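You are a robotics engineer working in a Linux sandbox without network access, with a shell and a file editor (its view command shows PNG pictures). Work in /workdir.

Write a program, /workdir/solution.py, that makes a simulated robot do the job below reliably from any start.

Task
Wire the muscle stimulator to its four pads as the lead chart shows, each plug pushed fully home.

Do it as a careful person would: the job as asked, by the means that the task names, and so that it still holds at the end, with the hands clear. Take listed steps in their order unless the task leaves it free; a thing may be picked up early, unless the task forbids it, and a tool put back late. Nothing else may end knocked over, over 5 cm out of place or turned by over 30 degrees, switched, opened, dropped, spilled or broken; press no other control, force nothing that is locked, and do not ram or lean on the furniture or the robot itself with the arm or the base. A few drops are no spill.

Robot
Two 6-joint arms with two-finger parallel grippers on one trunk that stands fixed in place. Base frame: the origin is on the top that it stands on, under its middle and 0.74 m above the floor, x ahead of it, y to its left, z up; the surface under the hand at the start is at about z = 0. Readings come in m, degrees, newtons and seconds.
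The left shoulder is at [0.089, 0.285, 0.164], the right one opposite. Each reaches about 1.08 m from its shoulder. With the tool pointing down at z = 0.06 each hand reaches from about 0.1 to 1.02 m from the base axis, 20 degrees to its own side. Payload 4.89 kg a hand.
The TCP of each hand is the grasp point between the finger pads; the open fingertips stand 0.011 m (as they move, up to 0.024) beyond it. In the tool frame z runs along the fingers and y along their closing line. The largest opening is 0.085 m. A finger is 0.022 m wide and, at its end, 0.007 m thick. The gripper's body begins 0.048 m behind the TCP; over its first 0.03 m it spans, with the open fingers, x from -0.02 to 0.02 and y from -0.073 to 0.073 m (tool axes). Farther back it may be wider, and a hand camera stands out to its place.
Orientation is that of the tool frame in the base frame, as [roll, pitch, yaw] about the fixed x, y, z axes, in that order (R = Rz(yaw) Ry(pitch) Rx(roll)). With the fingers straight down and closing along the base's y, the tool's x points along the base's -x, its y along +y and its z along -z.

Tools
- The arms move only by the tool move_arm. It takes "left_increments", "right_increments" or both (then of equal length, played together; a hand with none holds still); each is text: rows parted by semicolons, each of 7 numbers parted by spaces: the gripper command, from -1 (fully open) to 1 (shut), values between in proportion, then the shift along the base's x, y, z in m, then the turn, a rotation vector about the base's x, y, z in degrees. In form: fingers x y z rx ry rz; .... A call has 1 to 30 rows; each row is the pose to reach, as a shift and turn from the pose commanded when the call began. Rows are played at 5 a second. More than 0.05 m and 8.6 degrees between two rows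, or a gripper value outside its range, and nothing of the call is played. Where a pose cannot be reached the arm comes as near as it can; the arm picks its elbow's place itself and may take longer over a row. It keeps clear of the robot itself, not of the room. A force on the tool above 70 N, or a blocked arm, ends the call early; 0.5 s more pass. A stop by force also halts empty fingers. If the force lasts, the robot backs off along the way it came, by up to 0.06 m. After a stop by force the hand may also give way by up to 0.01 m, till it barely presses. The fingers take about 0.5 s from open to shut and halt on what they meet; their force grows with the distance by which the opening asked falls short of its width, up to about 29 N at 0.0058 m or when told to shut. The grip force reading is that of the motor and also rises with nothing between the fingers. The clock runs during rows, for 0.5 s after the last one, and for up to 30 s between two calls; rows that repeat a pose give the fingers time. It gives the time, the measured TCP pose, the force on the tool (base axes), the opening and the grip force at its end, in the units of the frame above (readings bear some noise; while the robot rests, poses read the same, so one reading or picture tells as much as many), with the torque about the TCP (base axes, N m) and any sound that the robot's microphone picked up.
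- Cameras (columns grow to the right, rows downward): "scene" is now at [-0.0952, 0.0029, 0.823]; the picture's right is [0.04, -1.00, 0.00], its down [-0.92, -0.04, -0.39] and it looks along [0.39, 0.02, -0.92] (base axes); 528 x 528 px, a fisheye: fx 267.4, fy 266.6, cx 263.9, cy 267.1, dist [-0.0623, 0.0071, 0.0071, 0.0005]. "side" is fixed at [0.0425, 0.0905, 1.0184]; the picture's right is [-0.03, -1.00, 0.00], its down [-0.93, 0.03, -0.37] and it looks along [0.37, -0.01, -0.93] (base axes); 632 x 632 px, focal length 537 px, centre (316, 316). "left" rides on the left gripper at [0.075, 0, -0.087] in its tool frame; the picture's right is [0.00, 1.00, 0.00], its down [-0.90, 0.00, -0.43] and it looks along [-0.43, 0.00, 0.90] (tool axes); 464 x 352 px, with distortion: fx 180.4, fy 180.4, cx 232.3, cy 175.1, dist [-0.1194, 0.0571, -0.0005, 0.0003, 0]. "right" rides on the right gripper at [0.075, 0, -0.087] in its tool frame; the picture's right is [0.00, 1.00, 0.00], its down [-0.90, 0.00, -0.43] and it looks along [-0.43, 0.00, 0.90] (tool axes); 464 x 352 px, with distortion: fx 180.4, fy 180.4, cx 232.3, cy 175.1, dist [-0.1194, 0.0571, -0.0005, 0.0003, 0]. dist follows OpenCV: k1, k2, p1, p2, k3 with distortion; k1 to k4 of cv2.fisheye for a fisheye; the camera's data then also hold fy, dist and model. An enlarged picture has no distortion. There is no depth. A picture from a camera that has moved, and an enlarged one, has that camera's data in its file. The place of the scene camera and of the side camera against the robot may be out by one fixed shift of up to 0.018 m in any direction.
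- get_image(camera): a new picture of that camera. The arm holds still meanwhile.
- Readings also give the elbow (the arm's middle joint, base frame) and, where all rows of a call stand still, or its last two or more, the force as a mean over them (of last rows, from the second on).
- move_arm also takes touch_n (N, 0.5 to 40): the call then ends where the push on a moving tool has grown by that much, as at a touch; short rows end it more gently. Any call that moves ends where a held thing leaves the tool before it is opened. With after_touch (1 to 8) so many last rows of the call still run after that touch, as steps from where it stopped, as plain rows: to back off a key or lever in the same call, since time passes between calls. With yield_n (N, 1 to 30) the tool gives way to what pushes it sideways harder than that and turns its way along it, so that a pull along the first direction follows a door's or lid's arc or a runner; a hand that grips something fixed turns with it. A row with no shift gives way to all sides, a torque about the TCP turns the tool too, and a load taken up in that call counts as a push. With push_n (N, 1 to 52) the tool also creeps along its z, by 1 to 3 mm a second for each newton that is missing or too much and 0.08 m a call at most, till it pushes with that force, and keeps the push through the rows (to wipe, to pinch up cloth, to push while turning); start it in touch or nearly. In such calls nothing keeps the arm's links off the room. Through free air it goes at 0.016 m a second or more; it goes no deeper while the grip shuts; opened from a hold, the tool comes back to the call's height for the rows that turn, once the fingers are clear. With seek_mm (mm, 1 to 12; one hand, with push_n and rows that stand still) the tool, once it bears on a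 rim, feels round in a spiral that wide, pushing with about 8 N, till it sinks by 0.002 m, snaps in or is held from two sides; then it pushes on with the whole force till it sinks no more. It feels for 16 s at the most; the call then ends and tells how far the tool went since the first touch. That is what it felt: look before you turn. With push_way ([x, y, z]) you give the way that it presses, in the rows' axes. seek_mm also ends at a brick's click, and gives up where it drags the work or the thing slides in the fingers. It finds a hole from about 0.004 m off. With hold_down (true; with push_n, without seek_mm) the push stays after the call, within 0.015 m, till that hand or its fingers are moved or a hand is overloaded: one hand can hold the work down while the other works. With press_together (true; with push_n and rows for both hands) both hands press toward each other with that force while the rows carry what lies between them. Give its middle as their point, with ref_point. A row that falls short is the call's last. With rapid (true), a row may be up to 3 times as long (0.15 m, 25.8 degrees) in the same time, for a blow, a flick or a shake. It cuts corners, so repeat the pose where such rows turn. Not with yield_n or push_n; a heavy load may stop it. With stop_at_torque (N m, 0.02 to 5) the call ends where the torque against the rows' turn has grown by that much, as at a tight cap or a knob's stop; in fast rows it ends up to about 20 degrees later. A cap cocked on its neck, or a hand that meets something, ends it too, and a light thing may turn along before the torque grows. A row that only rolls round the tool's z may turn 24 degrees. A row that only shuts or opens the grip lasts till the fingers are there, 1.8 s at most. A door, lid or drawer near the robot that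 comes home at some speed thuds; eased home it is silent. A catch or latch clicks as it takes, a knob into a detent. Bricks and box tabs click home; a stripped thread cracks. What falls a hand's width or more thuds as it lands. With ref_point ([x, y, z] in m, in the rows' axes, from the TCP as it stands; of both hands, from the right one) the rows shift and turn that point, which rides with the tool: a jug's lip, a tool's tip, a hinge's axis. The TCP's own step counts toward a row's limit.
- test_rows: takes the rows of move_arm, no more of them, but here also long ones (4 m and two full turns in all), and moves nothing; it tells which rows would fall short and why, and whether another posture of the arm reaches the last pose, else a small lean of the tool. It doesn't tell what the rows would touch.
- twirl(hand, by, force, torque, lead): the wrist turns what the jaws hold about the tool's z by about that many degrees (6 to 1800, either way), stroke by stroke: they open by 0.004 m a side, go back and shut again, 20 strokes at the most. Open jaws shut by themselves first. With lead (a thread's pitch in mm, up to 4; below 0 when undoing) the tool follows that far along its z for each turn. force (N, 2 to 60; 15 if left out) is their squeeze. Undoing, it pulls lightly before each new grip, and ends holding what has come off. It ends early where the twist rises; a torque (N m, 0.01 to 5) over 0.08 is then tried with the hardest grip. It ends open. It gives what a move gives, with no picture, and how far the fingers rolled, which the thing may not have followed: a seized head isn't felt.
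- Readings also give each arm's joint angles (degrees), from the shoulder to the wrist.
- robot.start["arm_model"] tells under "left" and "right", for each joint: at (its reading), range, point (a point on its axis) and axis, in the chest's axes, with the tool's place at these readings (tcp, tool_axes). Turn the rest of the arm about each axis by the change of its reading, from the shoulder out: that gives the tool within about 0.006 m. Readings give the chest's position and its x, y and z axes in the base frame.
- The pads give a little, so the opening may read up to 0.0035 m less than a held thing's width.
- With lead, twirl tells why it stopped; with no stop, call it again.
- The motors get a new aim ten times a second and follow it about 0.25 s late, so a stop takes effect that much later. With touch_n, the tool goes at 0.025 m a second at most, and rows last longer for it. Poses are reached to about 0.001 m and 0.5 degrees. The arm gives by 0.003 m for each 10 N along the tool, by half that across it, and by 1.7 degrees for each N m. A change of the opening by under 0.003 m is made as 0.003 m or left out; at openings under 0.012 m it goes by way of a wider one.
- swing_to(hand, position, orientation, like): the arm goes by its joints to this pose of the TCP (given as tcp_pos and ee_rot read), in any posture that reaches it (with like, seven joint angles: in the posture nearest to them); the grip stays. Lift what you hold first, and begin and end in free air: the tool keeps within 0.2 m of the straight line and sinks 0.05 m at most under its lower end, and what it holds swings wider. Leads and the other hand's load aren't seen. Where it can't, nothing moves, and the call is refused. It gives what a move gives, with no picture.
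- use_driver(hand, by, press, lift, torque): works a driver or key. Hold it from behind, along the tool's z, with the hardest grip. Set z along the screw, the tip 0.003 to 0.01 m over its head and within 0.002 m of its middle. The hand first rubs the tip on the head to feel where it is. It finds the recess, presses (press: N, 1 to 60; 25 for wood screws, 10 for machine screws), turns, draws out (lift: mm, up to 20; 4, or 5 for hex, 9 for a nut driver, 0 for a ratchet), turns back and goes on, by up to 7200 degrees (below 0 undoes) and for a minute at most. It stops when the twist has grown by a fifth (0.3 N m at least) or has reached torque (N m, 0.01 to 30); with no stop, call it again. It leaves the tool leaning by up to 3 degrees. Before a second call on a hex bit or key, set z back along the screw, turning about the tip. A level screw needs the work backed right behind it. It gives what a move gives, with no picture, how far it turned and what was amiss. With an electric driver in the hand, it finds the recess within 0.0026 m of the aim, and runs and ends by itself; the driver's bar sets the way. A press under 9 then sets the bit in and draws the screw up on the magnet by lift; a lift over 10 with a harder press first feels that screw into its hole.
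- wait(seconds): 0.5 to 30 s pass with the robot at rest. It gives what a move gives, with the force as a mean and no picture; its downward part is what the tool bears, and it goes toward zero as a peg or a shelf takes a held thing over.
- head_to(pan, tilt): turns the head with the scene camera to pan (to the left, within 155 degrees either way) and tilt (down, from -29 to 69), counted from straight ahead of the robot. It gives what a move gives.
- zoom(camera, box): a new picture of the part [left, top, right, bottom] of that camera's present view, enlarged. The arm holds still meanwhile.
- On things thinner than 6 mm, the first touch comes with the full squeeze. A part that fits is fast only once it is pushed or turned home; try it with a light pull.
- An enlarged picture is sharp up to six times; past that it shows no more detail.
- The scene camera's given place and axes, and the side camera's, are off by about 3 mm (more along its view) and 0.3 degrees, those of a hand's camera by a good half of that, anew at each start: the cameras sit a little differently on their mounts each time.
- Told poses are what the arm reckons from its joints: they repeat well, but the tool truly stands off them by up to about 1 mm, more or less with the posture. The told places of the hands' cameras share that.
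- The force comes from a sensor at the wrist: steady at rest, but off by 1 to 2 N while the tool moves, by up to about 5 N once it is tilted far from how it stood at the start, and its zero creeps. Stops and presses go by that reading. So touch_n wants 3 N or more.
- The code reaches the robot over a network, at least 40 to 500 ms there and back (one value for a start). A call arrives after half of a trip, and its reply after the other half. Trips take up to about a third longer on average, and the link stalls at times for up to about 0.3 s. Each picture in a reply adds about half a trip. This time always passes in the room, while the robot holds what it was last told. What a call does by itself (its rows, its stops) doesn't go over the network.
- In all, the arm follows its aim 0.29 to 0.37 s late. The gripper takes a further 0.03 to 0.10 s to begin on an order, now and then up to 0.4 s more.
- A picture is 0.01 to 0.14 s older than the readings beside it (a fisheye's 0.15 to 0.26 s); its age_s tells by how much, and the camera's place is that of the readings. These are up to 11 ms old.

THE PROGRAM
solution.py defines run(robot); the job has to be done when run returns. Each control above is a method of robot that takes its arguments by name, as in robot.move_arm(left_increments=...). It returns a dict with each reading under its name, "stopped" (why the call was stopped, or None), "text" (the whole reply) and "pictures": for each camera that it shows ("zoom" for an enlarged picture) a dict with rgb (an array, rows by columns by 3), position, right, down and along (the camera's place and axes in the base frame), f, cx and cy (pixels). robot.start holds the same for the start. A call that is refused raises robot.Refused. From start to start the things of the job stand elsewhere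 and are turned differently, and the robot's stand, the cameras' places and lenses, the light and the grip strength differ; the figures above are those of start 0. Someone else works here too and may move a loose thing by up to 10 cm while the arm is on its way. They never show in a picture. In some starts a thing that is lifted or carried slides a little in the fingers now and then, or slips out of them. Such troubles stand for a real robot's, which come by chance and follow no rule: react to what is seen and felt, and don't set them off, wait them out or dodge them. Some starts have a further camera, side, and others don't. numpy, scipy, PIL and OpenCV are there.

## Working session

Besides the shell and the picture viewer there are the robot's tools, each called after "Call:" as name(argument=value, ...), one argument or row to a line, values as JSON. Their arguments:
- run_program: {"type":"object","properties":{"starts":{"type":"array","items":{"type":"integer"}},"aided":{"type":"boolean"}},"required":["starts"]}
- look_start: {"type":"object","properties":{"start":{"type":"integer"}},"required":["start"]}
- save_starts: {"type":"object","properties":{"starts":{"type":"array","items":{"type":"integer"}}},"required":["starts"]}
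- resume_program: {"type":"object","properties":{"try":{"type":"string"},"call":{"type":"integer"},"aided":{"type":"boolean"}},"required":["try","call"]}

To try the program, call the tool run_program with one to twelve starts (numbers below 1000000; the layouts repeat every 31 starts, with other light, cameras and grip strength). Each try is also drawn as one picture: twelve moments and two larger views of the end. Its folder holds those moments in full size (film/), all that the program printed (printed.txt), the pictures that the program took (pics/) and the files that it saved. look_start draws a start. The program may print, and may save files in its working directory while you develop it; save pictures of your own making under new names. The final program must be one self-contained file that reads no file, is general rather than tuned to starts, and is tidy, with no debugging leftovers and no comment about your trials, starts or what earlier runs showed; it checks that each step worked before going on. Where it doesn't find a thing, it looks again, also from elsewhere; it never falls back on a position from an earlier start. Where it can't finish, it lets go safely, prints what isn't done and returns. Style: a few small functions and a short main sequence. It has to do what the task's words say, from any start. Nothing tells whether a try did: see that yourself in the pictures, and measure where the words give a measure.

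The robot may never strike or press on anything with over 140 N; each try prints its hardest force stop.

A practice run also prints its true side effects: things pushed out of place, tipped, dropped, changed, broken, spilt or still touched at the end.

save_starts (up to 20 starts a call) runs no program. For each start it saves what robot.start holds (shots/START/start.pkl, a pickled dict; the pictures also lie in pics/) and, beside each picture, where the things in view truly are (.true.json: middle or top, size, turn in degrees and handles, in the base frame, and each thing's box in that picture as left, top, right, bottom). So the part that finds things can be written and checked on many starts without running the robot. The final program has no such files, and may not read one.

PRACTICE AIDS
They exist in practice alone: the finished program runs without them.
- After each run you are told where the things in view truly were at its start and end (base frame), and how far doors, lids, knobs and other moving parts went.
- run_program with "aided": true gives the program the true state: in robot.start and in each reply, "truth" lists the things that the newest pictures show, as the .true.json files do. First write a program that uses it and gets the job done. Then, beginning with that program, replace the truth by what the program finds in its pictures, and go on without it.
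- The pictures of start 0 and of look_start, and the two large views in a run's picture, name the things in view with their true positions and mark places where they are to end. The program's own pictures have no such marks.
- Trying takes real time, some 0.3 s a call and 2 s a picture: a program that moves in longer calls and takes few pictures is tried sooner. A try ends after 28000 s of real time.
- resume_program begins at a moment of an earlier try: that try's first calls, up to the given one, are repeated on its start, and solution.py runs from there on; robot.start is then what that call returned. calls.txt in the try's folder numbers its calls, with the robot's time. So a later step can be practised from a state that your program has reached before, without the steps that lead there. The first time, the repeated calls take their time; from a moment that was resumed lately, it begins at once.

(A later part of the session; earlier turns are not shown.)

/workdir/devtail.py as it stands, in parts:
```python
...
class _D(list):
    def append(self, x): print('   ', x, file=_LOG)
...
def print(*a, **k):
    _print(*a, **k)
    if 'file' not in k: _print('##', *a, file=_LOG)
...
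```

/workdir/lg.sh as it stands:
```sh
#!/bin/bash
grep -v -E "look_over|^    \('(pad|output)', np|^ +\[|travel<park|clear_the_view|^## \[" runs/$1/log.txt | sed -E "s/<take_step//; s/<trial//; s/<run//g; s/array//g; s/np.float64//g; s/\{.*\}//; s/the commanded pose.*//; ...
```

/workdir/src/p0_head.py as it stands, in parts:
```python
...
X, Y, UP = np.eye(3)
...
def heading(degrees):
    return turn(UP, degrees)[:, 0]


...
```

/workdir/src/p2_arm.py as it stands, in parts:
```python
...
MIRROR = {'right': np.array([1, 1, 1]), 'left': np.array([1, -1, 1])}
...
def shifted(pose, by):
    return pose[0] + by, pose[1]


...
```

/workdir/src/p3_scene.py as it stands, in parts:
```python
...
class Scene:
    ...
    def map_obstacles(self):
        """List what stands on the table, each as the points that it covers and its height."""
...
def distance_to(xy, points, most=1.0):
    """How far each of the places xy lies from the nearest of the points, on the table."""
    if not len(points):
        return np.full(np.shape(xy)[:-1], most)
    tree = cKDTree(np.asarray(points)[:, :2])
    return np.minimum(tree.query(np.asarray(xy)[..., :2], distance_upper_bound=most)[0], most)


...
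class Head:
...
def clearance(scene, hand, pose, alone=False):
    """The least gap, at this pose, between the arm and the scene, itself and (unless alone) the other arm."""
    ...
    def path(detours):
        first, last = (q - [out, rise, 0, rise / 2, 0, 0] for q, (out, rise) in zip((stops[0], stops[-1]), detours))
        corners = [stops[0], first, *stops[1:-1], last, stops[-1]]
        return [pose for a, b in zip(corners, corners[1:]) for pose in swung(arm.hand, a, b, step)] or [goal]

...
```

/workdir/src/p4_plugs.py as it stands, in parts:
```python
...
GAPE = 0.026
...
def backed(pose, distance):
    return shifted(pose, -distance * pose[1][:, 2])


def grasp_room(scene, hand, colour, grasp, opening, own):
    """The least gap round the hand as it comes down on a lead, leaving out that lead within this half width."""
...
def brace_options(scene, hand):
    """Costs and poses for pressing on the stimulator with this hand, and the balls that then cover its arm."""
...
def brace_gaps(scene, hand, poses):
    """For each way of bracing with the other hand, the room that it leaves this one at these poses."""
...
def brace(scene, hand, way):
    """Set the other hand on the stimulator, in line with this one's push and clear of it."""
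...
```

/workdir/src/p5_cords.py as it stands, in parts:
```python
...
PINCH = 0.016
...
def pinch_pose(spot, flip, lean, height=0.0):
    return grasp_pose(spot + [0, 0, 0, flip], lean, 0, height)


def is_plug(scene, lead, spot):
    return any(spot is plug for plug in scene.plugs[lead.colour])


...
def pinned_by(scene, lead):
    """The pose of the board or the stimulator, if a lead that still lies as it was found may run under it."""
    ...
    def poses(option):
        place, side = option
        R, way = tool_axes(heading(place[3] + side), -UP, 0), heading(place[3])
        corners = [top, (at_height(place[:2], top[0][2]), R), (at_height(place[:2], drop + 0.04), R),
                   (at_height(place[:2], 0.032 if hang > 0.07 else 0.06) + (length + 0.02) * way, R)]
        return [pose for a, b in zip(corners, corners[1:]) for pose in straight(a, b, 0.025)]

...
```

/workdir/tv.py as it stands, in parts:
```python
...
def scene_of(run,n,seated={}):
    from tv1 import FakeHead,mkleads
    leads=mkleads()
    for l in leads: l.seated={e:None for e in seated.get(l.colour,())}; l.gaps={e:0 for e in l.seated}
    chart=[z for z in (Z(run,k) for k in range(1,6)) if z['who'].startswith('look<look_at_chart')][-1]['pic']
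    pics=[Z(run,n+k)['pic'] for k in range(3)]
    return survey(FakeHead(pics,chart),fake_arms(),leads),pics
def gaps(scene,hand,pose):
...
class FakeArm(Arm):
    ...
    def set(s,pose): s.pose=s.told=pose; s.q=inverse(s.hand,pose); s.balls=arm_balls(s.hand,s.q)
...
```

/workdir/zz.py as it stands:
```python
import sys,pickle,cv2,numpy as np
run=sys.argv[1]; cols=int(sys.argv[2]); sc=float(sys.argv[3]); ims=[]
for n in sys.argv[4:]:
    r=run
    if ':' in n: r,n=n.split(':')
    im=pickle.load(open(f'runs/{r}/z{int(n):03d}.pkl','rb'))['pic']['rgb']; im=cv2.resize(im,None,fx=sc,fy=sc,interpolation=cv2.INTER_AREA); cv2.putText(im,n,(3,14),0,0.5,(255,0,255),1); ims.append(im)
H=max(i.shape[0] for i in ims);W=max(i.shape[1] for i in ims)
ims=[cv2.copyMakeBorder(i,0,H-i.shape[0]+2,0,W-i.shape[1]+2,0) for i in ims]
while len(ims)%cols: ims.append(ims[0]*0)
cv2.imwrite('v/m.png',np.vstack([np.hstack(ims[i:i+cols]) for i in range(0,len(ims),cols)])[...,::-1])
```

View /workdir/v/m.png

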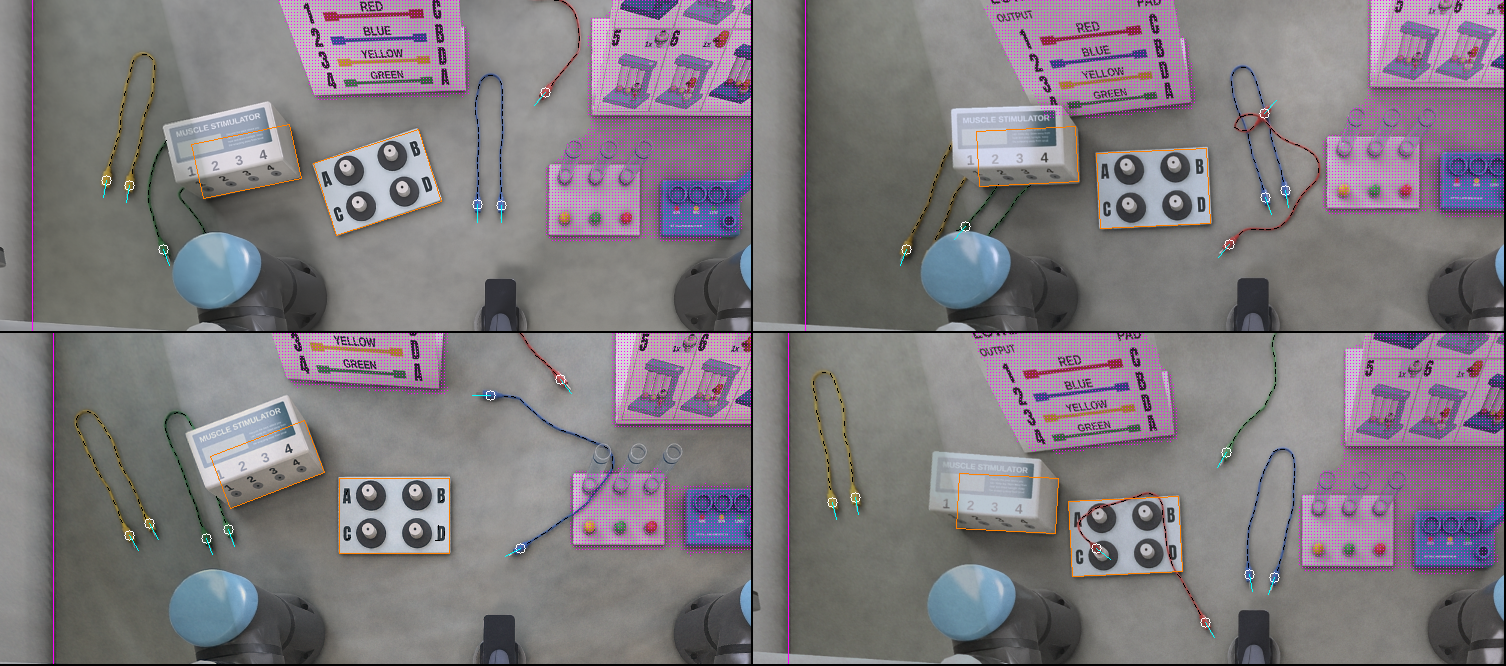

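```bash
cd /workdir && cat > /tmp/a.py <<'E'
import sys; sys.path.insert(0,'/workdir')
from tv1 import *
np.set_printoptions(precision=3)
for run in ('022_start14','022_start11','022_start2'):
  sc,pics=scene_of(run,6)
  print(run,sc.poses)
  for c in ('green','yellow'):
    l=[l for l in sc.leads if l.colour==c][0]
    if pinned_by(sc,l) is None and c=='yellow' and '14' not in run: continue
    print(c,'plugs',sc.plugs[c])
    for spot in sc.cords[c]+sc.plugs[c]:
        hang=distance_to(spot,sc.plugs[c])
        if hang>0.14: continue
        best=[]
        for hand,flip,lean in product(MIRROR,(0,180),(0,-20,20,-35,35)):
            g=pinch_pose(spot,flip,lean); w=(GAPE,0.011) if is_plug(sc,l,spot) else (PINCH,0.006)
            best.append((round(float(min(grasp_room(sc,hand,c,g,*w),clearance(sc,hand,shifted(g,0.35*UP)))),3),hand,flip,lean))
        best.sort(reverse=True)
        b=best[0]
        print(spot,round(float(hang),3),best[:2],gaps(sc,b[1],pinch_pose(spot,*b[2:])))
E
python /tmp/a.py; python zz.py 022_start14 3 1 9 18 22
```

```text
022_start14 {'pad': array([0.284, 0.2  , 0.   , 3.   ]), 'output': array([0.348, 0.452, 0.   , 3.   ])}
green plugs [array([  0.208,   0.577,   0.   , 140.   ])]
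[  0.198   0.525   0.    140.   ] 0.054 [(-1.0, 'right', 180, 35), (-1.0, 'right', 180, 20)] None
[  0.213   0.511   0.    140.   ] 0.066 [(-1.0, 'right', 180, 35), (-1.0, 'right', 180, 20)] None
[  0.225   0.501   0.    140.   ] 0.078 [(-0.01, 'left', 0, 35), (-0.023, 'left', 180, -35)] ([-27, -8, 157, 133, 122, -62], [350, 32, 49, -10, 129, 170, 18, 119, 114, 395, 210])
[  0.24   0.49   0.   140.  ] 0.093 [(-0.017, 'left', 0, 35), (-0.024, 'left', 180, -35)] ([-23, -6, 154, 130, 121, -58], [351, 32, 35, -17, 119, 159, 36, 132, 113, 401, 218])
[  0.247   0.543   0.    140.   ] 0.052 [(-0.017, 'left', 0, 35), (-0.023, 'left', 180, -35)] ([-32, -2, 154, 140, 123, -69], [320, 32, 37, -17, 165, 176, 39, 142, 116, 431, 258])
[  0.252   0.481   0.    150.   ] 0.105 [(-0.011, 'left', 180, -20), (-0.011, 'left', 0, 20)] ([-35, -17, 157, 132, 108, 116], [343, 33, 56, -11, 115, 156, 12, 113, 134, 362, 169])
[  0.263   0.531   0.    140.   ] 0.071 [(-0.016, 'left', 0, 35), (-0.017, 'left', 180, -20)] ([-29, -1, 151, 136, 122, -65], [326, 32, 19, -16, 154, 178, 56, 154, 115, 431, 253])
[  0.279   0.46    0.    130.   ] 0.137 [(-0.015, 'left', 0, 35), (-0.016, 'left', 180, -20)] ([-12, -1, 150, 130, 120, -57], [373, 32, 17, -15, 95, 133, 66, 156, 113, 409, 225])
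[  0.228   0.561   0.    140.   ] 0.026 [(-0.004, 'left', 0, 35), (-0.024, 'left', 180, -35)] ([-38, -4, 157, 145, 124, -76], [302, 32, 62, -4, 173, 173, 18, 128, 119, 434, 263])
[  0.266   0.472   0.    140.   ] 0.119 [(-0.016, 'left', 180, -20), (-0.016, 'left', 0, 20)] ([-30, -15, 157, 135, 109, 111], [349, 33, 52, -16, 96, 134, 15, 118, 133, 369, 174])
[  0.276   0.522   0.    140.   ] 0.087 [(-0.015, 'left', 0, 35), (-0.016, 'left', 180, -20)] ([-26, 0, 149, 134, 122, -61], [327, 32, 5, -15, 145, 180, 71, 165, 114, 434, 248])
[  0.216   0.57    0.    140.   ] 0.011 [(0.009, 'left', 0, -35), (-0.03, 'left', 180, 35)] ([-112, -20, 157, 105, 74, -157], [185, 32, 183, 54, 207, 229, 12, 73, 150, 431, 251])
[  0.288   0.513   0.    140.   ] 0.102 [(-0.016, 'left', 0, 35), (-0.017, 'left', 180, -20)] ([-23, 2, 147, 131, 121, -59], [329, 32, -7, -16, 137, 179, 85, 171, 113, 435, 245])
[  0.201   0.592   0.    110.   ] 0.017 [(0.02, 'left', 180, 35), (0.009, 'left', 0, -20)] ([-98, -5, 146, 107, 83, 10], [120, 32, 179, 73, 200, 218, 27, 61, 147, 509, 321])
[  0.208   0.577   0.    140.   ] 0.0 [(0.016, 'left', 0, -35), (-0.026, 'left', 180, 35)] ([-113, -18, 156, 106, 75, -158], [177, 32, 185, 64, 210, 232, 18, 77, 150, 441, 260])
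yellow plugs [array([  0.162,   0.694,   0.   , 160.   ])]
[  0.186   0.634   0.    150.   ] 0.065 [(0.032, 'left', 0, -35), (0.021, 'left', 180, 35)] ([-118, -10, 152, 111, 72, -153], [141, 32, 196, 115, 222, 247, 49, 108, 152, 485, 301])
[  0.231   0.612   0.    160.   ] 0.108 [(0.029, 'left', 0, 20), (0.013, 'left', 0, 35)] ([-61, -7, 154, 143, 110, -80], [223, 33, 153, 34, 169, 174, 40, 146, 129, 458, 290])
[  0.289   0.64    0.    160.   ] 0.138 [(0.033, 'left', 180, 20), (0.033, 'left', 0, -20)] ([-86, -9, 154, 139, 71, 74], [179, 33, 178, 47, 184, 196, 37, 141, 149, 480, 288])
[  0.263   0.648   0.    160.   ] 0.111 [(0.033, 'left', 180, 20), (0.033, 'left', 0, -20)] ([-92, -11, 154, 136, 71, 67], [171, 33, 177, 68, 188, 203, 33, 134, 150, 467, 276])
[  0.255   0.604   0.    160.   ] 0.129 [(0.015, 'left', 180, 0), (0.015, 'left', 0, 20)] ([-73, -15, 157, 142, 90, 87], [223, 31, 162, 29, 171, 178, 15, 124, 140, 435, 243])
[  0.24    0.658   0.    150.   ] 0.086 [(0.033, 'left', 0, 20), (0.032, 'left', 180, 35)] ([-63, -1, 151, 151, 110, -93], [184, 33, 160, 61, 172, 177, 60, 169, 126, 504, 328])
[  0.214   0.619   0.    160.   ] 0.092 [(0.021, 'left', 0, 35), (0.019, 'left', 0, 20)] ([-52, 1, 150, 139, 123, -68], [224, 32, 119, 21, 169, 172, 68, 167, 116, 495, 306])
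[  0.225   0.666   0.    150.   ] 0.069 [(0.033, 'left', 180, 20), (0.033, 'left', 180, -20)] ([-98, -10, 151, 129, 74, 50], [141, 33, 178, 96, 197, 214, 54, 129, 150, 479, 290])
[  0.2     0.627   0.    150.   ] 0.077 [(0.032, 'left', 0, -35), (0.027, 'left', 0, 35)] ([-116, -12, 153, 111, 71, -151], [148, 32, 192, 100, 218, 242, 41, 104, 152, 477, 293])
[  0.2     0.679   0.    150.   ] 0.04 [(0.033, 'left', 180, 20), (0.033, 'left', 0, -20)] ([-103, -9, 150, 128, 75, 45], [127, 33, 180, 114, 203, 223, 62, 124, 150, 485, 298])
[  0.162   0.694   0.    160.   ] 0.0 [(0.012, 'left', 180, -20), (0.012, 'left', 0, 20)] ([-80, -3, 153, 154, 110, 79], [141, 33, 180, 86, 182, 194, 43, 156, 124, 523, 334])
022_start11 {'pad': array([ 0.264,  0.154,  0.   , -3.   ]), 'output': array([0.342, 0.398, 0.   , 0.   ])}
green plugs [array([  0.197,   0.441,   0.   , 170.   ]), array([  0.206,   0.486,   0.   , 170.   ])]
[  0.257   0.474   0.    160.   ] 0.052 [(-0.011, 'left', 180, -20), (-0.011, 'left', 0, 20)] ([-35, -15, 155, 128, 106, 127], [277, 33, 148, -11, 158, 182, 26, 121, 136, 368, 178])
[  0.241   0.478   0.    160.   ] 0.037 [(0.003, 'left', 0, 20), (-0.008, 'left', 180, -20)] ([-38, -19, 157, 128, 107, -56], [282, 33, 177, 3, 162, 180, 11, 109, 135, 354, 160])
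[  0.236   0.432   0.    160.   ] 0.04 [(0.004, 'left', 0, 20), (-0.008, 'left', 180, -20)] ([-29, -21, 158, 123, 105, -47], [301, 33, 161, 4, 122, 159, 8, 87, 132, 343, 137])
[  0.27    0.423   0.    170.   ] 0.076 [(-0.016, 'left', 0, 35), (-0.017, 'left', 180, -20)] ([-19, 1, 142, 111, 106, -24], [279, 32, 65, -16, 110, 149, 76, 113, 121, 423, 236])
[  0.273   0.469   0.    170.   ] 0.069 [(-0.015, 'left', 180, -20), (-0.015, 'left', 0, 35)] ([-34, -12, 152, 126, 104, 138], [265, 33, 140, -15, 157, 183, 50, 137, 137, 385, 200])
[  0.251   0.427   0.    170.   ] 0.056 [(-0.003, 'left', 0, 20), (-0.008, 'left', 180, -20)] ([-28, -17, 155, 122, 102, -37], [291, 33, 148, -3, 121, 159, 18, 82, 134, 358, 159])
[  0.221   0.435   0.    170.   ] 0.025 [(-0.006, 'left', 0, 35), (-0.025, 'left', 180, -35)] ([-24, -7, 150, 113, 109, -29], [280, 32, 113, -6, 118, 158, 29, 84, 116, 397, 212])
[  0.227   0.481   0.    170.   ] 0.021 [(-0.006, 'left', 0, 35), (-0.025, 'left', 180, -35)] ([-32, -5, 149, 117, 113, -37], [255, 32, 135, -6, 159, 183, 44, 108, 113, 415, 239])
[0.285 0.421 0.    0.   ] 0.091 [(-0.016, 'left', 180, 20), (-0.016, 'left', 0, -20)] ([-26, -10, 150, 121, 99, -25], [277, 33, 122, -16, 119, 157, 44, 90, 140, 387, 198])
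[  0.197   0.441   0.    170.   ] 0.0 [(0.005, 'left', 0, 35), (-0.025, 'left', 180, -35)] ([-28, -12, 154, 113, 111, -33], [284, 32, 137, 5, 122, 162, 7, 74, 113, 381, 190])
[  0.206   0.486   0.    170.   ] 0.0 [(-0.001, 'left', 0, 35), (-0.026, 'left', 180, -35)] ([-36, -9, 153, 118, 114, -40], [260, 32, 154, -1, 162, 182, 26, 100, 112, 401, 222])
022_start2 {'pad': array([0.3  , 0.256, 0.   , 6.   ]), 'output': array([ 0.356,  0.5  ,  0.   , -3.   ])}
green plugs [array([  0.186,   0.67 ,   0.   , 170.   ]), array([  0.189,   0.624,   0.   , 170.   ])]
[  0.216   0.619   0.    170.   ] 0.027 [(0.015, 'left', 0, 20), (0.005, 'left', 0, 35)] ([-65, -7, 153, 140, 109, -74], [249, 33, 220, 35, 167, 161, 45, 148, 131, 466, 294])
[  0.224   0.664   0.    170.   ] 0.038 [(0.032, 'left', 180, 0), (0.032, 'left', 0, 0)] ([-83, -9, 153, 144, 90, 87], [200, 32, 217, 42, 168, 170, 40, 147, 139, 478, 286])
[  0.233   0.616   0.    170.   ] 0.044 [(0.023, 'left', 0, 20), (0.008, 'left', 180, 0)] ([-61, -6, 151, 139, 109, -70], [252, 33, 212, 23, 167, 161, 58, 158, 132, 469, 301])
[  0.247   0.613   0.    170.   ] 0.059 [(0.016, 'left', 180, 0), (0.016, 'left', 0, 0)] ([-76, -15, 157, 142, 90, 94], [251, 32, 221, 24, 165, 162, 16, 125, 140, 439, 245])
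[  0.247   0.66    0.    170.   ] 0.062 [(0.032, 'left', 180, 0), (0.032, 'left', 0, 0)] ([-78, -7, 152, 145, 90, 92], [205, 32, 218, 40, 167, 167, 51, 157, 139, 491, 300])
[0.263 0.612 0.    0.   ] 0.074 [(0.024, 'left', 180, 0), (0.024, 'left', 0, 0)] ([-72, -12, 155, 143, 90, -72], [252, 32, 224, 24, 165, 162, 25, 134, 140, 450, 261])
[0.263 0.658 0.    0.   ] 0.077 [(0.029, 'left', 180, 0), (0.029, 'left', 0, 0)] ([-75, -6, 151, 145, 90, -75], [206, 32, 220, 29, 167, 166, 59, 165, 139, 498, 311])
[0.278 0.61  0.    0.   ] 0.09 [(0.009, 'left', 180, 0), (0.009, 'left', 0, 0)] ([-69, -10, 154, 144, 90, -69], [254, 32, 226, 9, 166, 162, 35, 143, 140, 456, 278])
[0.278 0.657 0.    0.   ] 0.092 [(0.015, 'left', 180, 0), (0.015, 'left', 0, 0)] ([-72, -4, 150, 145, 90, -72], [207, 32, 221, 15, 166, 165, 68, 173, 139, 505, 322])
[  0.295   0.654   0.    170.   ] 0.111 [(0.017, 'left', 180, 20), (0.017, 'left', 0, -20)] ([-85, -7, 154, 145, 70, 85], [207, 33, 217, 17, 169, 172, 35, 143, 147, 492, 301])
[  0.318   0.651   0.    170.   ] 0.132 [(0.011, 'left', 180, 35), (0.011, 'left', 0, -35)] ([-94, -5, 157, 143, 56, 73], [206, 32, 220, 11, 175, 183, 18, 126, 152, 510, 321])
[0.294 0.61  0.    0.   ] 0.106 [(-0.007, 'left', 180, 0), (-0.007, 'left', 0, 0)] ([-65, -8, 152, 145, 90, -65], [254, 32, 224, -7, 166, 161, 48, 154, 139, 466, 292])
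[0.208 0.667 0.    0.   ] 0.023 [(0.01, 'left', 180, 35), (0.01, 'left', 0, -35)] ([-61, 7, 140, 128, 120, -56], [197, 32, 227, 37, 166, 162, 132, 203, 112, 557, 331])
[0.309 0.609 0.    0.   ] 0.121 [(-0.016, 'left', 180, 35), (-0.016, 'left', 180, 20)] ([-44, 12, 131, 116, 113, -38], [232, 32, 159, -16, 170, 162, 178, 213, 112, 545, 297])
[  0.176   0.631   0.    150.   ] 0.015 [(0.018, 'left', 0, -35), (0.012, 'left', 180, 35)] ([-120, -11, 152, 110, 73, -155], [183, 32, 248, 114, 197, 217, 47, 104, 151, 484, 301])
[  0.186   0.67    0.    170.   ] 0.0 [(0.033, 'left', 0, 20), (0.032, 'left', 0, 35)] ([-74, -4, 151, 146, 110, -84], [198, 33, 220, 78, 167, 166, 56, 162, 128, 511, 326])
[  0.189   0.624   0.    170.   ] 0.0 [(0.026, 'left', 0, 35), (0.025, 'left', 0, 20)] ([-58, 0, 150, 135, 122, -64], [248, 32, 199, 26, 168, 162, 68, 164, 114, 503, 318])
```

View /workdir/v/m.png

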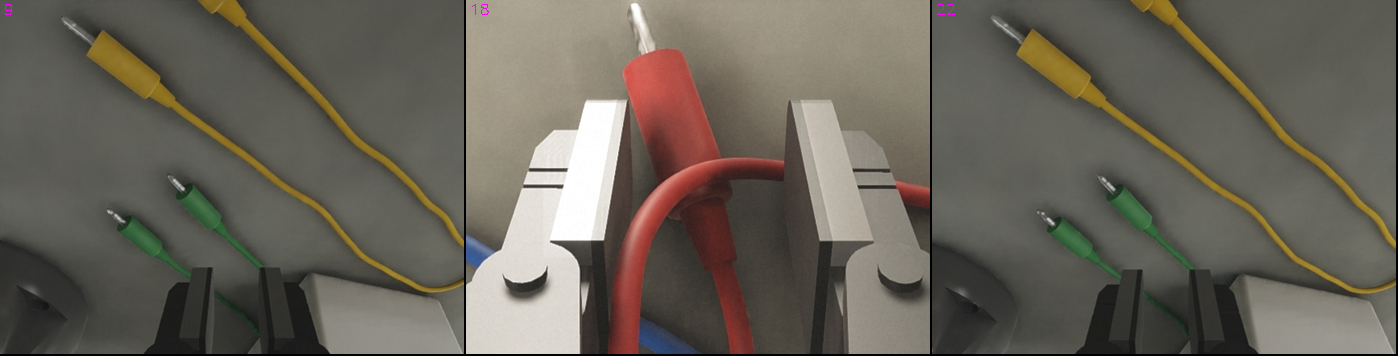

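```bash
cd /workdir && for r in 022_start6 022_start11 021_start0 021_start11; do echo == $r; ./lg.sh $r 200 | grep -E "push_home|pushed|peck|seat|find_hole|^##|work" | cut -c1-170; done | head -190
```

```text
== 022_start6
    ('work', 'green', ['pad', 'output'], 'slide_back', ([ 0.304,  0.492,  0.   , -3.   ]), ((0.035999999999999976),))
## green lead: the left arm did not get there: stopped in row 6 (left hand): TOUCH; 
    ('work', 'green', ['pad', 'output'], 'move_lead', ([  0.237,   0.652,   0.   , 160.   ]), '')
    ('work', 'red', ['pad', 'output'], 'slide_back', ([ 0.314,  0.492,  0.   , -3.   ]), ((0.025999999999999968),))
## red lead: the left arm did not get there: stopped in row 4 (left hand): TOUCH; 
    ('work', 'red', ['pad', 'output'], 'plug_in', ([  0.114,   0.127,   0.   , 150.   ]), ('left', 48))
74 t195 find_hole<plug_in l [0.2181 0.2841 0.0721] [-180, 43, -45] F [-0.2, -0.9, 0.8] w 0.012 37.0    
75 t198 find_hole<plug_in l [0.218  0.2841 0.0644] [180, 44, -45] F [-1.3, -0.1, 2.1] w 0.012 37.3    row 10 (left hand): TOUCH; the 
    ('peck', (0, 0), 4.9, (([-0.0041, -0.001 ,  0.0207]), ([0.6885, 0.    , 0.7252])))
76 t201 push_home<plug_in l [0.2179 0.2841 0.0597] [180, 44, -45] F [-0.7, 0.4, 0.3] w 0.012 36.9    row 8 (left hand): TOUCH; the c
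    ('pushed', 9.7, ([-4.3326,  0.1082,  0.0922]))
77 t202 grip<push_home<plug_in l [0.2179 0.2841 0.0597] [-180, 44, -45] F [-0.2, -0.6, -0.5] w 0.0168 0.2    
78 t204 grip<push_home<plug_in l [0.2182 0.284  0.0598] [-180, 44, -45] F [-1.0, -1.0, 0.5] w 0.012 37.2    
79 t205 push_home<plug_in l [0.2183 0.2839 0.0586] [-180, 44, -45] F [-1.1, -0.5, 0.5] w 0.012 37.2    row 5 (left hand): TOUCH; the c
    ('pushed', 10.8, ([-3.2326, -0.0647, -0.3335]))
80 t207 grip<let_go<push_home l [0.2183 0.2839 0.0587] [-180, 44, -45] F [-1.0, -0.7, 0.4] w 0.0256 0.1    
81 t208 let_go<push_home<plug_in l [0.238  0.2641 0.1479] [-180, 43, -45] F [-0.5, -0.9, 0.4] w 0.0256 0.1    
87 z028 look<check_seats<survey scene real 484
    ('seat', 'red', 0.82, 1.5, 0.79)
    ('work', 'red', ['output'], 'plug_in', ([  0.0825,   0.0955,   0.    , 210.    ]), ('left', 16))
103 t248 find_hole<plug_in l [0.2183 0.5722 0.0546] [154, -13, 2] F [1.5, 1.6, 1.7] w 0.012 36.5    
104 t251 find_hole<plug_in l [0.2263 0.572  0.0551] [154, -13, 2] F [4.4, 1.3, 1.3] w 0.012 37.0    row 10 (left hand): TOUCH; the 
    ('peck', (0, 0), 5.5, (([ 0.0066, -0.0009,  0.0217]), ([0.9679, 0.    , 0.2514])))
## red lead: there is no room to hold the stimulator
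== 022_start11
    ('work', 'green', ['pad', 'output'], 'move_lead', ([  0.2355,   0.4315,   0.    , 160.    ]), '')
## green lead: it does not come up freely
    ('work', 'green', ['pad', 'output'], 'slide_back', ([0.34 , 0.398, 0.   , 3.   ]), ((0.021057125647830355),))
    ('work', 'green', ['pad', 'output'], 'move_lead', ([  0.2475,   0.4765,   0.    , 160.    ]), '')
## green lead: it does not come up freely
    ('work', 'green', ['pad', 'output'], 'move_lead', ([  0.246,   0.43 ,   0.   , 170.   ]), '')
## green lead: something lies in the way of the fingers
    ('work', 'red', ['pad', 'output'], 'plug_in', ([  0.189 ,  -0.0065,   0.    , 170.    ]), ('left', 48))
82 t146 find_hole<plug_in l [0.2442 0.2055 0.0729] [-180, 44, 15] F [-1.5, -1.0, 0.3] w 0.0119 24.9    
83 t148 find_hole<plug_in l [0.2451 0.2056 0.0681] [-180, 44, 15] F [-1.0, -0.6, 0.4] w 0.0119 24.6    row 8 (left hand): TOUCH; the c
    ('peck', (0, 0), 2.5, (([-0.0037, -0.0011,  0.0212]), ([0.6997, 0.    , 0.7144])))
84 t149 find_hole<plug_in l [0.2438 0.2057 0.0755] [-180, 44, 15] F [-1.3, -1.2, -1.1] w 0.0119 25.0    
85 t150 find_hole<plug_in l [0.243  0.2055 0.0738] [-180, 44, 15] F [-0.8, -1.4, 0.0] w 0.0119 24.4    
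86 t152 find_hole<plug_in l [0.2436 0.2053 0.0699] [-180, 44, 15] F [-0.9, -0.8, 1.2] w 0.0119 25.0    row 7 (left hand): TOUCH; the c
    ('peck', (0, 1.6), 0.7, (([-0.0037, -0.0011,  0.0212]), ([0.6997, 0.    , 0.7144])))
87 t152 find_hole<plug_in l [0.2424 0.2054 0.0754] [-180, 44, 15] F [-1.9, -0.8, -0.3] w 0.0119 25.0    
88 t153 find_hole<plug_in l [0.2458 0.2066 0.0732] [-180, 44, 15] F [-1.0, -1.5, 0.3] w 0.0119 25.2    
89 t156 find_hole<plug_in l [0.246  0.2059 0.0651] [-180, 45, 15] F [-1.7, -1.4, 5.6] w 0.0119 24.9    
    ('peck', (0, -1.6), 5.4, (([-0.0037, -0.0011,  0.0212]), ([0.6997, 0.    , 0.7144])))
90 t158 push_home<plug_in l [0.2461 0.2061 0.0602] [-180, 45, 15] F [-2.7, -0.5, 2.0] w 0.0119 24.9    row 7 (left hand): TOUCH; the c
    ('pushed', 10.3, ([-3.6809, -0.0723, -1.343 ]))
91 t159 grip<push_home<plug_in l [0.246  0.2061 0.0603] [180, 44, 15] F [-1.2, -0.9, 0.7] w 0.0168 0.0    
92 t161 grip<push_home<plug_in l [0.246  0.2061 0.0604] [180, 44, 15] F [-1.8, -0.7, 1.1] w 0.0119 24.5    
93 t162 push_home<plug_in l [0.2464 0.2058 0.0586] [180, 45, 15] F [-0.9, -1.9, 0.4] w 0.0119 24.4    row 5 (left hand): TOUCH; the c
    ('pushed', 12.0, ([-2.0475,  0.378 , -1.6005]))
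94 t163 grip<let_go<push_home l [0.2464 0.2063 0.0591] [180, 45, 15] F [-1.5, -0.6, 0.0] w 0.0259 0.1    
95 t165 let_go<push_home<plug_in l [0.2729 0.2137 0.1474] [180, 44, 15] F [-1.3, -1.2, -0.1] w 0.0259 0.1    
== 021_start0
    ('work', 'red', 'pad', 'plug_in', ([  0.21 ,  -0.155,   0.   , 170.   ]), ('right', 48))
30 t50 find_hole<plug_in r [0.1614 0.1136 0.074 ] [180, 40, -90] F [0.3, 0.5, 0.3] w 0.0122 29.0 
31 t52 find_hole<plug_in r [0.161  0.1133 0.0705] [180, 40, -90] F [0.5, 0.8, 1.2] w 0.0122 28.5 stopped in row 7 (right hand): TOUCH; 
    ('peck', (0, 0), 0.2, (([-0.0059, -0.0022,  0.0245]), ([0.6422, 0.    , 0.7666])))
32 t53 find_hole<plug_in r [0.1611 0.1147 0.0758] [180, 40, -90] F [0.5, 0.7, -0.1] w 0.0122 28.1 
33 t54 find_hole<plug_in r [0.1612 0.1157 0.074 ] [180, 40, -90] F [0.7, 0.5, -0.2] w 0.0122 28.9 
34 t57 find_hole<plug_in r [0.1613 0.1162 0.0654] [-180, 40, -90] F [-0.4, 2.8, 6.7] w 0.0122 29.1 
    ('peck', (0, 1.6), 5.3, (([-0.0059, -0.0022,  0.0245]), ([0.6422, 0.    , 0.7666])))
35 t58 push_home<plug_in r [0.1613 0.1162 0.0603] [-180, 42, -90] F [-1.6, -1.8, 24.4] w 0.0122 28.2 
    ('pushed', 10.0, -24.4)
36 t60 push_home<plug_in r [0.1612 0.1159 0.0599] [-180, 41, -90] F [0.3, 0.1, -1.5] w 0.0122 29.2 
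37 z015 look<push_home<plug_in right real 166
45 z019 look<check_seats<survey scene real 195
    ('seat', 'red', 0.63, 6.3)
    ('work', 'red', 'pad', 'push_again', ([0.1654, 0.1389, 0.028 ]), '')
54 t94 push_home<push_again r [0.1611 0.1143 0.0566] [-180, 41, -90] F [-0.7, -1.2, 14.2] w 0.0122 28.5 
    ('pushed', 13.6, -14.2)
55 t96 push_home<push_again r [0.1611 0.1143 0.0571] [-180, 41, -90] F [0.7, -0.1, 0.2] w 0.0122 28.6 
56 z022 look<push_home<push_again right real 238
64 z026 look<check_seats<survey scene real 266
    ('seat', 'red', 0.65, 0.8)
    ('work', 'red', 'output', 'plug_in', ([  0.186 ,  -0.1925,   0.    , 260.    ]), ('right', 7))
84 t154 find_hole<plug_in r [0.266  0.2468 0.0558] [180, -6, 8] F [-0.1, 0.0, 0.2] w 0.0122 28.9 
85 t156 find_hole<plug_in r [0.2756 0.2481 0.056 ] [-180, -6, 8] F [-4.6, 0.6, 1.5] w 0.0122 28.8 
    ('peck', (0, 0), 6.6, (([ 0.0074, -0.0018,  0.0221]), ([0.9939, 0.    , 0.1102])))
86 t158 push_home<plug_in r [0.2835 0.2498 0.0559] [180, -6, 8] F [-16.5, -0.6, -0.3] w 0.0122 28.6 
    ('pushed', 14.4, -16.4)
87 t159 push_home<plug_in r [0.2835 0.2498 0.0559] [-180, -6, 8] F [-1.2, 0.5, -0.7] w 0.0122 29.3 
88 z033 look<push_home<plug_in right real 412
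99 z037 look<check_seats<survey scene real 458
    ('seat', 'red', 0.66, 0.3)
100 z038 look<check_seats<survey scene real 460
    ('seat', 'red', 0.74, -0.5)
    ('work', 'blue', 'pad', 'plug_in', ([  0.2385,  -0.2375,   0.    , 220.    ]), ('right', 48))
115 t211 find_hole<plug_in r [0.2296 0.0209 0.0736] [180, 41, -90] F [0.5, 0.6, 0.6] w 0.0118 28.4 
116 t213 find_hole<plug_in r [0.2295 0.0206 0.0634] [180, 41, -90] F [1.0, 0.5, 3.0] w 0.0118 28.9 
    ('peck', (0, 0), 7.2, (([-0.0053, -0.0024,  0.024 ]), ([ 0.6572, -0.    ,  0.7538])))
117 t214 push_home<plug_in r [0.2293 0.0199 0.0556] [-180, 42, -90] F [-0.2, -0.5, 16.3] w 0.0118 29.3 
    ('pushed', 14.7, -16.3)
118 t216 push_home<plug_in r [0.2293 0.0198 0.0556] [-180, 42, -90] F [1.1, 1.1, 1.6] w 0.0118 28.5 
119 z045 look<push_home<plug_in right real 534
127 z049 look<check_seats<survey scene real 558
    ('seat', 'red', 0.67, 0.3)
    ('seat', 'blue', 0.71, 0.8)
128 z050 look<check_seats<survey scene real 559
    ('seat', 'red', 0.75, -0.5)
    ('work', 'blue', 'output', 'plug_in', ([  0.2625,  -0.2945,   0.    , 250.    ]), ('right', 16))
148 t272 find_hole<plug_in r [0.271  0.2035 0.0564] [180, -14, 8] F [0.0, -0.3, -0.2] w 0.0122 29.1 
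149 t274 find_hole<plug_in r [0.2741 0.2042 0.0564] [-180, -14, 8] F [-0.7, -0.6, -0.4] w 0.0122 29.0 stopped in row 7 (right hand): TOUCH; 
    ('peck', (0, 0), 0.2, (([ 0.0058, -0.002 ,  0.0241]), ([0.9678, 0.    , 0.2519])))
150 t275 find_hole<plug_in r [0.2688 0.2031 0.0568] [-180, -15, 8] F [0.5, 0.0, -0.2] w 0.0122 28.7 
151 t276 find_hole<plug_in r [0.2707 0.2034 0.0549] [-180, -15, 8] F [0.4, -0.4, -0.2] w 0.0122 29.2 
152 t278 find_hole<plug_in r [0.2739 0.2041 0.055 ] [-180, -15, 8] F [-0.7, -0.4, 0.5] w 0.0122 28.7 stopped in row 6 (right hand): TOUCH; 
    ('peck', (0, 1.6), 0.1, (([ 0.0058, -0.002 ,  0.0241]), ([0.9678, 0.    , 0.2519])))
153 t279 find_hole<plug_in r [0.2689 0.2031 0.0546] [180, -15, 8] F [0.5, 0.1, 0.4] w 0.0122 28.6 
154 t280 find_hole<plug_in r [0.2711 0.2034 0.0575] [180, -15, 8] F [0.1, -0.4, 0.1] w 0.0122 28.6 
155 t283 find_hole<plug_in r [0.2803 0.2051 0.0591] [-180, -14, 8] F [-3.8, -0.1, 1.4] w 0.0122 29.2 
    ('peck', (0, -1.6), 6.5, (([ 0.0058, -0.002 ,  0.0241]), ([0.9678, 0.    , 0.2519])))
156 t284 push_home<plug_in r [0.2876 0.2082 0.0581] [-180, -14, 8] F [-17.4, 2.6, 0.3] w 0.0122 28.5 
    ('pushed', 13.8, -16.9)
157 t286 push_home<plug_in r [0.2876 0.2083 0.0581] [-180, -14, 8] F [-0.6, 0.8, -0.4] w 0.0122 28.9 
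158 z057 look<push_home<plug_in right real 746
169 z061 look<check_seats<survey scene real 793
    ('seat', 'red', 0.67, 0.3)
    ('seat', 'blue', 0.76, 0.5)
170 z062 look<check_seats<survey scene real 795
    ('seat', 'red', 0.75, -0.2)
    ('seat', 'blue', 0.88, 4.8)
    ('work', 'blue', 'output', 'push_again', ([0.325 , 0.2201, 0.036 ]), '')
183 t341 push_home<push_again r [0.2921 0.2082 0.0566] [-175, -14, 5] F [-12.8, -2.0, 1.4] w 0.0118 28.8 
    ('pushed', 14.7, -12.9)
184 t342 push_home<push_again r [0.2921 0.2082 0.0566] [-175, -14, 5] F [0.0, -0.3, 0.0] w 0.0118 28.8 
185 z065 look<push_home<push_again right real 855
196 z069 look<check_seats<survey scene real 893
    ('seat', 'red', 0.66, 0.3)
    ('seat', 'blue', 0.75, 0.5)
197 z070 look<check_seats<survey scene real 895
    ('seat', 'red', 0.75, -0.2)
    ('seat', 'blue', 0.91, -0.5)
    ('work', 'yellow', 'pad', 'move_lead', ([ 0.435 ,  0.3715,  0.    , 60.    ]), '')
216 z075 look<check_seats<survey scene real 1075
    ('seat', 'red', 0.67, 0.0)
    ('seat', 'blue', 0.75, 0.5)
217 z076 look<check_seats<survey scene real 1078
    ('seat', 'red', 0.77, -0.2)
    ('seat', 'blue', 0.91, -0.5)
    ('work', 'yellow', 'pad', 'plug_in', ([  0.126 ,  -0.1625,   0.    , 180.    ]), ('right', 48))
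232 t440 find_hole<plug_in r [0.1561 0.0251 0.0752] [-180, 40, -90] F [0.8, 0.7, 0.9] w 0.0118 28.9 
233 t443 find_hole<plug_in r [0.1554 0.0259 0.0644] [-180, 40, -90] F [0.0, 0.4, 3.7] w 0.0118 28.6 
    ('peck', (0, 0), 7.4, (([-0.0048, -0.0022,  0.0247]), ([ 0.641 , -0.    ,  0.7675])))
234 t444 push_home<plug_in r [0.1554 0.0257 0.0593] [-180, 41, -90] F [0.4, -1.7, 22.3] w 0.0118 29.0 
    ('pushed', 12.1, -22.3)
235 t445 push_home<plug_in r [0.1554 0.0255 0.0593] [-180, 41, -90] F [1.6, -0.9, 1.9] w 0.0118 28.9 
236 z083 look<push_home<plug_in right real 1225
244 z087 look<check_seats<survey scene real 1278
    ('seat', 'red', 0.7, 0.3)
    ('seat', 'blue', 0.56, 0.5)
    ('seat', 'yellow', 0.68, 4.5)
245 z088 look<check_seats<survey scene real 1282
    ('seat', 'red', 0.77, -0.2)
    ('seat', 'blue', 0.91, -0.5)
    ('work', 'yellow', 'pad', 'push_again', ([0.1607, 0.049 , 0.028 ]), '')
254 t476 push_home<push_again r [0.1557 0.0249 0.0572] [-180, 40, -90] F [0.3, 0.0, 16.8] w 0.0122 28.8 
    ('pushed', 14.0, -16.8)
255 t477 push_home<push_again r [0.1556 0.0249 0.0572] [-180, 41, -90] F [1.7, 0.4, 1.5] w 0.0122 28.4 
256 z091 look<push_home<push_again right real 1360
264 z095 look<check_seats<survey scene real 1418
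    ('seat', 'red', 0.7, 0.3)
    ('seat', 'blue', 0.76, 0.3)
    ('seat', 'yellow', 0.64, 0.3)
265 z096 look<check_seats<survey scene real 1422
    ('seat', 'red', 0.77, -0.2)
    ('seat', 'blue', 0.91, -0.5)
    ('work', 'yellow', 'output', 'plug_in', ([  0.165,  -0.23 ,   0.   , 250.   ]), ('left', 7))
287 t541 find_hole<plug_in l [0.2804 0.1649 0.0563] [-180, -7, 6] F [-0.1, -0.3, 0.2] w 0.0118 29.0 
288 t544 find_hole<plug_in l [0.29   0.166  0.0558] [-180, -6, 6] F [-3.2, -0.2, -2.6] w 0.0118 28.4 
    ('peck', (0, 0), 6.8, (([ 0.0079, -0.0002,  0.0198]), ([0.9936, 0.    , 0.1126])))
289 t546 push_home<plug_in l [0.2987 0.1662 0.0553] [180, -5, 5] F [-14.8, -6.0, 1.6] w 0.0118 28.7 
    ('pushed', 15.2, -15.3)
290 t548 push_home<plug_in l [0.2987 0.1661 0.0553] [180, -5, 6] F [0.1, -0.8, -0.5] w 0.0118 29.2 
291 z103 look<push_home<plug_in left real 1715
303 z107 look<check_seats<survey scene real 1826
    ('seat', 'red', 0.71, 0.3)
    ('seat', 'blue', 0.76, 0.0)
    ('seat', 'yellow', 0.63, 0.3)
304 z108 look<check_seats<survey scene real 1830
    ('seat', 'red', 0.76, -0.2)
    ('seat', 'blue', 0.68, -0.5)
    ('seat', 'yellow', 0.91, -0.5)
    ('work', 'green', 'pad', 'move_lead', ([ 0.5565,  0.481 ,  0.    , 70.    ]), '')
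324 z113 look<check_seats<survey scene real 2081
    ('seat', 'red', 0.71, 0.0)
    ('seat', 'blue', 0.75, 0.3)
    ('seat', 'yellow', 0.63, 0.3)
325 z114 look<check_seats<survey scene real 2085
    ('seat', 'red', 0.76, -0.2)
```

```bash
cd /workdir && ./lg.sh 022_start6 200 | tail -32; cat > /tmp/a.py <<'E'
import sys; sys.path.insert(0,'/workdir')
from tv1 import *
np.set_printoptions(precision=3)
sc,pics=scene_of('022_start6',25,{'red':['pad']})
print(sc.poses)
sc.poses['output']=np.array([0.310,0.4925,0,-4.]); sc.map_obstacles()
pose=np.array([0.2263,0.572,0.0551]),Rotation.from_euler('xyz',[154,-13,2],degrees=True).as_matrix()
sc.arms['left'].set(pose); way=heading(-4)
print(sc.arms['left'].q)
opts=brace_options(sc,'right'); g=brace_gaps(sc,'left',[pose,shifted(pose,0.01*way)])
print(len(opts),np.sort(g)[::-1][:10])
for k in np.argsort(-g)[:12]:
    c,p,_=opts[k]; print(round(g[k],3),p[0],p[1][:,2],p[1][:,0],round(clearance(sc,'right',backed(p,0.06)),3),gaps(sc,'right',backed(p,0.06)))
try: brace(sc,'left',way); print('ok')
except Trouble as t: print(t)
E
python /tmp/a.py
```

```text
81 t208 let_go<push_home<plug_in l [0.238  0.2641 0.1479] [-180, 43, -45] F [-0.5, -0.9, 0.4] w 0.0256 0.1    
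87 z028 look<check_seats<survey scene real 484
    ('flat', (0.92), ([ 0.2506,  0.253 ,  0.0062,  2.6877, -0.3304, -0.2012]))
    ('seat', 'red', 0.82, 1.5, 0.79)
    ('work', 'red', ['output'], 'plug_in', ([  0.0825,   0.0955,   0.    , 210.    ]), ('left', 16))
88 t226 travel<pick_plug<plug_in l [0.1129 0.1132 0.1126] [180, -16, -150] F [1.8, 1.1, 1.4] w 0.0256 0.1    
89 z029 look<sight<pick_plug left real 493
90 t228 come_down<pick_plug<plug_in l [0.0873 0.1023 0.0478] [180, -16, -150] F [1.4, 1.0, 1.8] w 0.0256 0.1    
91 t230 come_down<pick_plug<plug_in l [0.0846 0.1    0.0264] [180, -16, -150] F [1.0, 0.3, 1.7] w 0.0256 0.0    
92 z030 look<pick_plug<plug_in left real 498
    ('plug', 1.0, ([ 0.4023, -0.5077,  1.3059, -0.1278, -1.3948, -0.0221]))
    ('hold', ([0.0053, 0.    , 0.0214]), ([0.9679, 0.    , 0.2514]))
93 t232 grip<take<pick_plug l [0.0848 0.1    0.0265] [180, -16, -150] F [1.0, 1.1, 2.0] w 0.012 37.1    
94 t234 pick_plug<plug_in l [0.085  0.1005 0.1059] [180, -16, -150] F [0.9, 0.9, 1.0] w 0.012 36.9    
95 z031 look<check_hold<pick_plug left real 507
    ('plug', 0.79, ([ 0.6678,  0.0744, -0.1742,  0.0079,  0.1812, -0.0333]))
96 t240 travel<carry<plug_in l [0.2981 0.504  0.2326] [166, -15, -13] F [1.6, 1.1, 0.8] w 0.012 36.4    
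97 t242 travel<carry<plug_in l [0.2818 0.5989 0.1867] [154, -13, 3] F [1.6, 1.4, 0.9] w 0.012 36.4    
98 z032 look<carry<plug_in left real 525
    ('flat', (0.98), ([ 0.3102,  0.4925,  0.001 , -4.0137,  0.0497,  0.0073]))
99 t244 take_aim<plug_in l [0.2465 0.5693 0.1237] [154, -13, 2] F [2.0, 1.2, 2.0] w 0.012 35.9    
100 z033 look<take_aim<plug_in left real 529
    ('flat', (0.99), ([ 0.3104,  0.4925,  0.0009, -4.0402,  0.0793, -0.1522]))
101 z034 look<check_hold<plug_in left real 530
    ('plug', 0.72, ([ 0.5978,  0.0102, -0.2735, -0.0018, -0.1641, -0.0877]))
102 t247 plug_in l [0.209  0.5733 0.0545] [154, -13, 2] F [1.6, 1.0, 2.1] w 0.012 37.0    
103 t248 find_hole<plug_in l [0.2183 0.5722 0.0546] [154, -13, 2] F [1.5, 1.6, 1.7] w 0.012 36.5    
104 t251 find_hole<plug_in l [0.2263 0.572  0.0551] [154, -13, 2] F [4.4, 1.3, 1.3] w 0.012 37.0    row 10 (left hand): TOUCH; the 
    ('peck', (0, 0), 5.5, (([ 0.0066, -0.0009,  0.0217]), ([0.9679, 0.    , 0.2514])))
## red lead: there is no room to hold the stimulator
105 t254 grip<let_go<withdraw l [0.2252 0.5719 0.0552] [154, -13, 2] F [1.6, 1.7, 1.1] w 0.0256 0.2    
106 t256 let_go<withdraw l [0.2165 0.5893 0.1502] [154, -13, 2] F [1.9, 1.9, 1.2] w 0.0256 0.0    
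{'pad': array([0.254, 0.256, 0.   , 3.   ]), 'output': array([ 0.32 ,  0.492,  0.   , -3.   ])}
[-94.626 -19.716 149.64  102.875  79.52   81.833]
44 [-0.004 -0.004 -0.006 -0.009 -0.009 -0.011 -0.011 -0.019 -0.02  -0.02 ]
-0.004 [0.33  0.407 0.107] [ 0.     0.819 -0.574] [0.    0.574 0.819] 0.024 ([53, 41, 93, 184, 60, 157], [544, 146, 35, 52, 114, 110, 100, 419, 313, 125, 26, 114])
-0.004 [0.33  0.407 0.107] [ 0.     0.819 -0.574] [ 0.    -0.574 -0.819] 0.024 ([53, 41, 93, 184, 60, -23], [544, 117, 35, 52, 99, 83, 100, 419, 313, 125, 26, 114])
-0.006 [0.337 0.414 0.113] [-0.287  0.497 -0.819] [-0.955 -0.078  0.287] 0.014 ([52, 44, 65, 124, 58, 56], [511, 159, 22, 59, 128, 134, 152, 543, 370, 156, 16, 119])
-0.009 [0.339 0.542 0.113] [ 0.     0.574 -0.819] [0.    0.819 0.574] -0.006 ([61, 57, 45, 134, 74, 156], [382, 155, 31, 65, 193, 220, 197, 610, 370, 149, -4, 67])
-0.009 [0.339 0.542 0.113] [ 0.     0.574 -0.819] [ 0.    -0.819 -0.574] -0.006 ([61, 57, 45, 134, 74, -24], [397, 155, 31, 65, 165, 163, 162, 610, 370, 149, -4, 67])
-0.011 [0.336 0.423 0.117] [-0.224  0.129 -0.966] [-0.015 -0.991 -0.129] 0.013 ([58, 62, 22, 83, 75, -32], [482, 151, 13, 74, 150, 163, 169, 655, 319, 134, 21, 88])
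-0.011 [0.336 0.423 0.117] [-0.224  0.129 -0.966] [0.015 0.991 0.129] 0.013 ([58, 62, 22, 83, 75, 148], [416, 151, 13, 74, 150, 163, 169, 655, 359, 143, 21, 88])
-0.019 [0.342 0.479 0.113] [-0.287  0.497 -0.819] [-0.955 -0.078  0.287] 0.002 ([55, 54, 48, 118, 59, 59], [446, 158, 15, 59, 148, 171, 187, 602, 371, 157, 4, 108])
-0.02 [0.333 0.421 0.117] [-0.129  0.224 -0.966] [0.015 0.974 0.224] 0.005 ([59, 52, 43, 102, 77, 150], [435, 160, 21, 75, 149, 157, 160, 613, 371, 149, 7, 82])
-0.02 [0.333 0.421 0.117] [-0.129  0.224 -0.966] [-0.015 -0.974 -0.224] 0.005 ([59, 52, 43, 102, 77, -30], [500, 160, 21, 75, 149, 157, 160, 613, 359, 149, 7, 82])
-0.02 [0.33  0.412 0.113] [ 0.     0.574 -0.819] [ 0.    -0.819 -0.574] 0.01 ([57, 39, 79, 148, 72, -28], [526, 169, 33, 65, 132, 132, 131, 485, 360, 145, 12, 96])
-0.02 [0.33  0.412 0.113] [ 0.     0.574 -0.819] [0.    0.819 0.574] 0.01 ([57, 39, 79, 148, 72, 152], [511, 169, 33, 65, 132, 132, 131, 485, 360, 145, 12, 96])
there is no room to hold the stimulator
```

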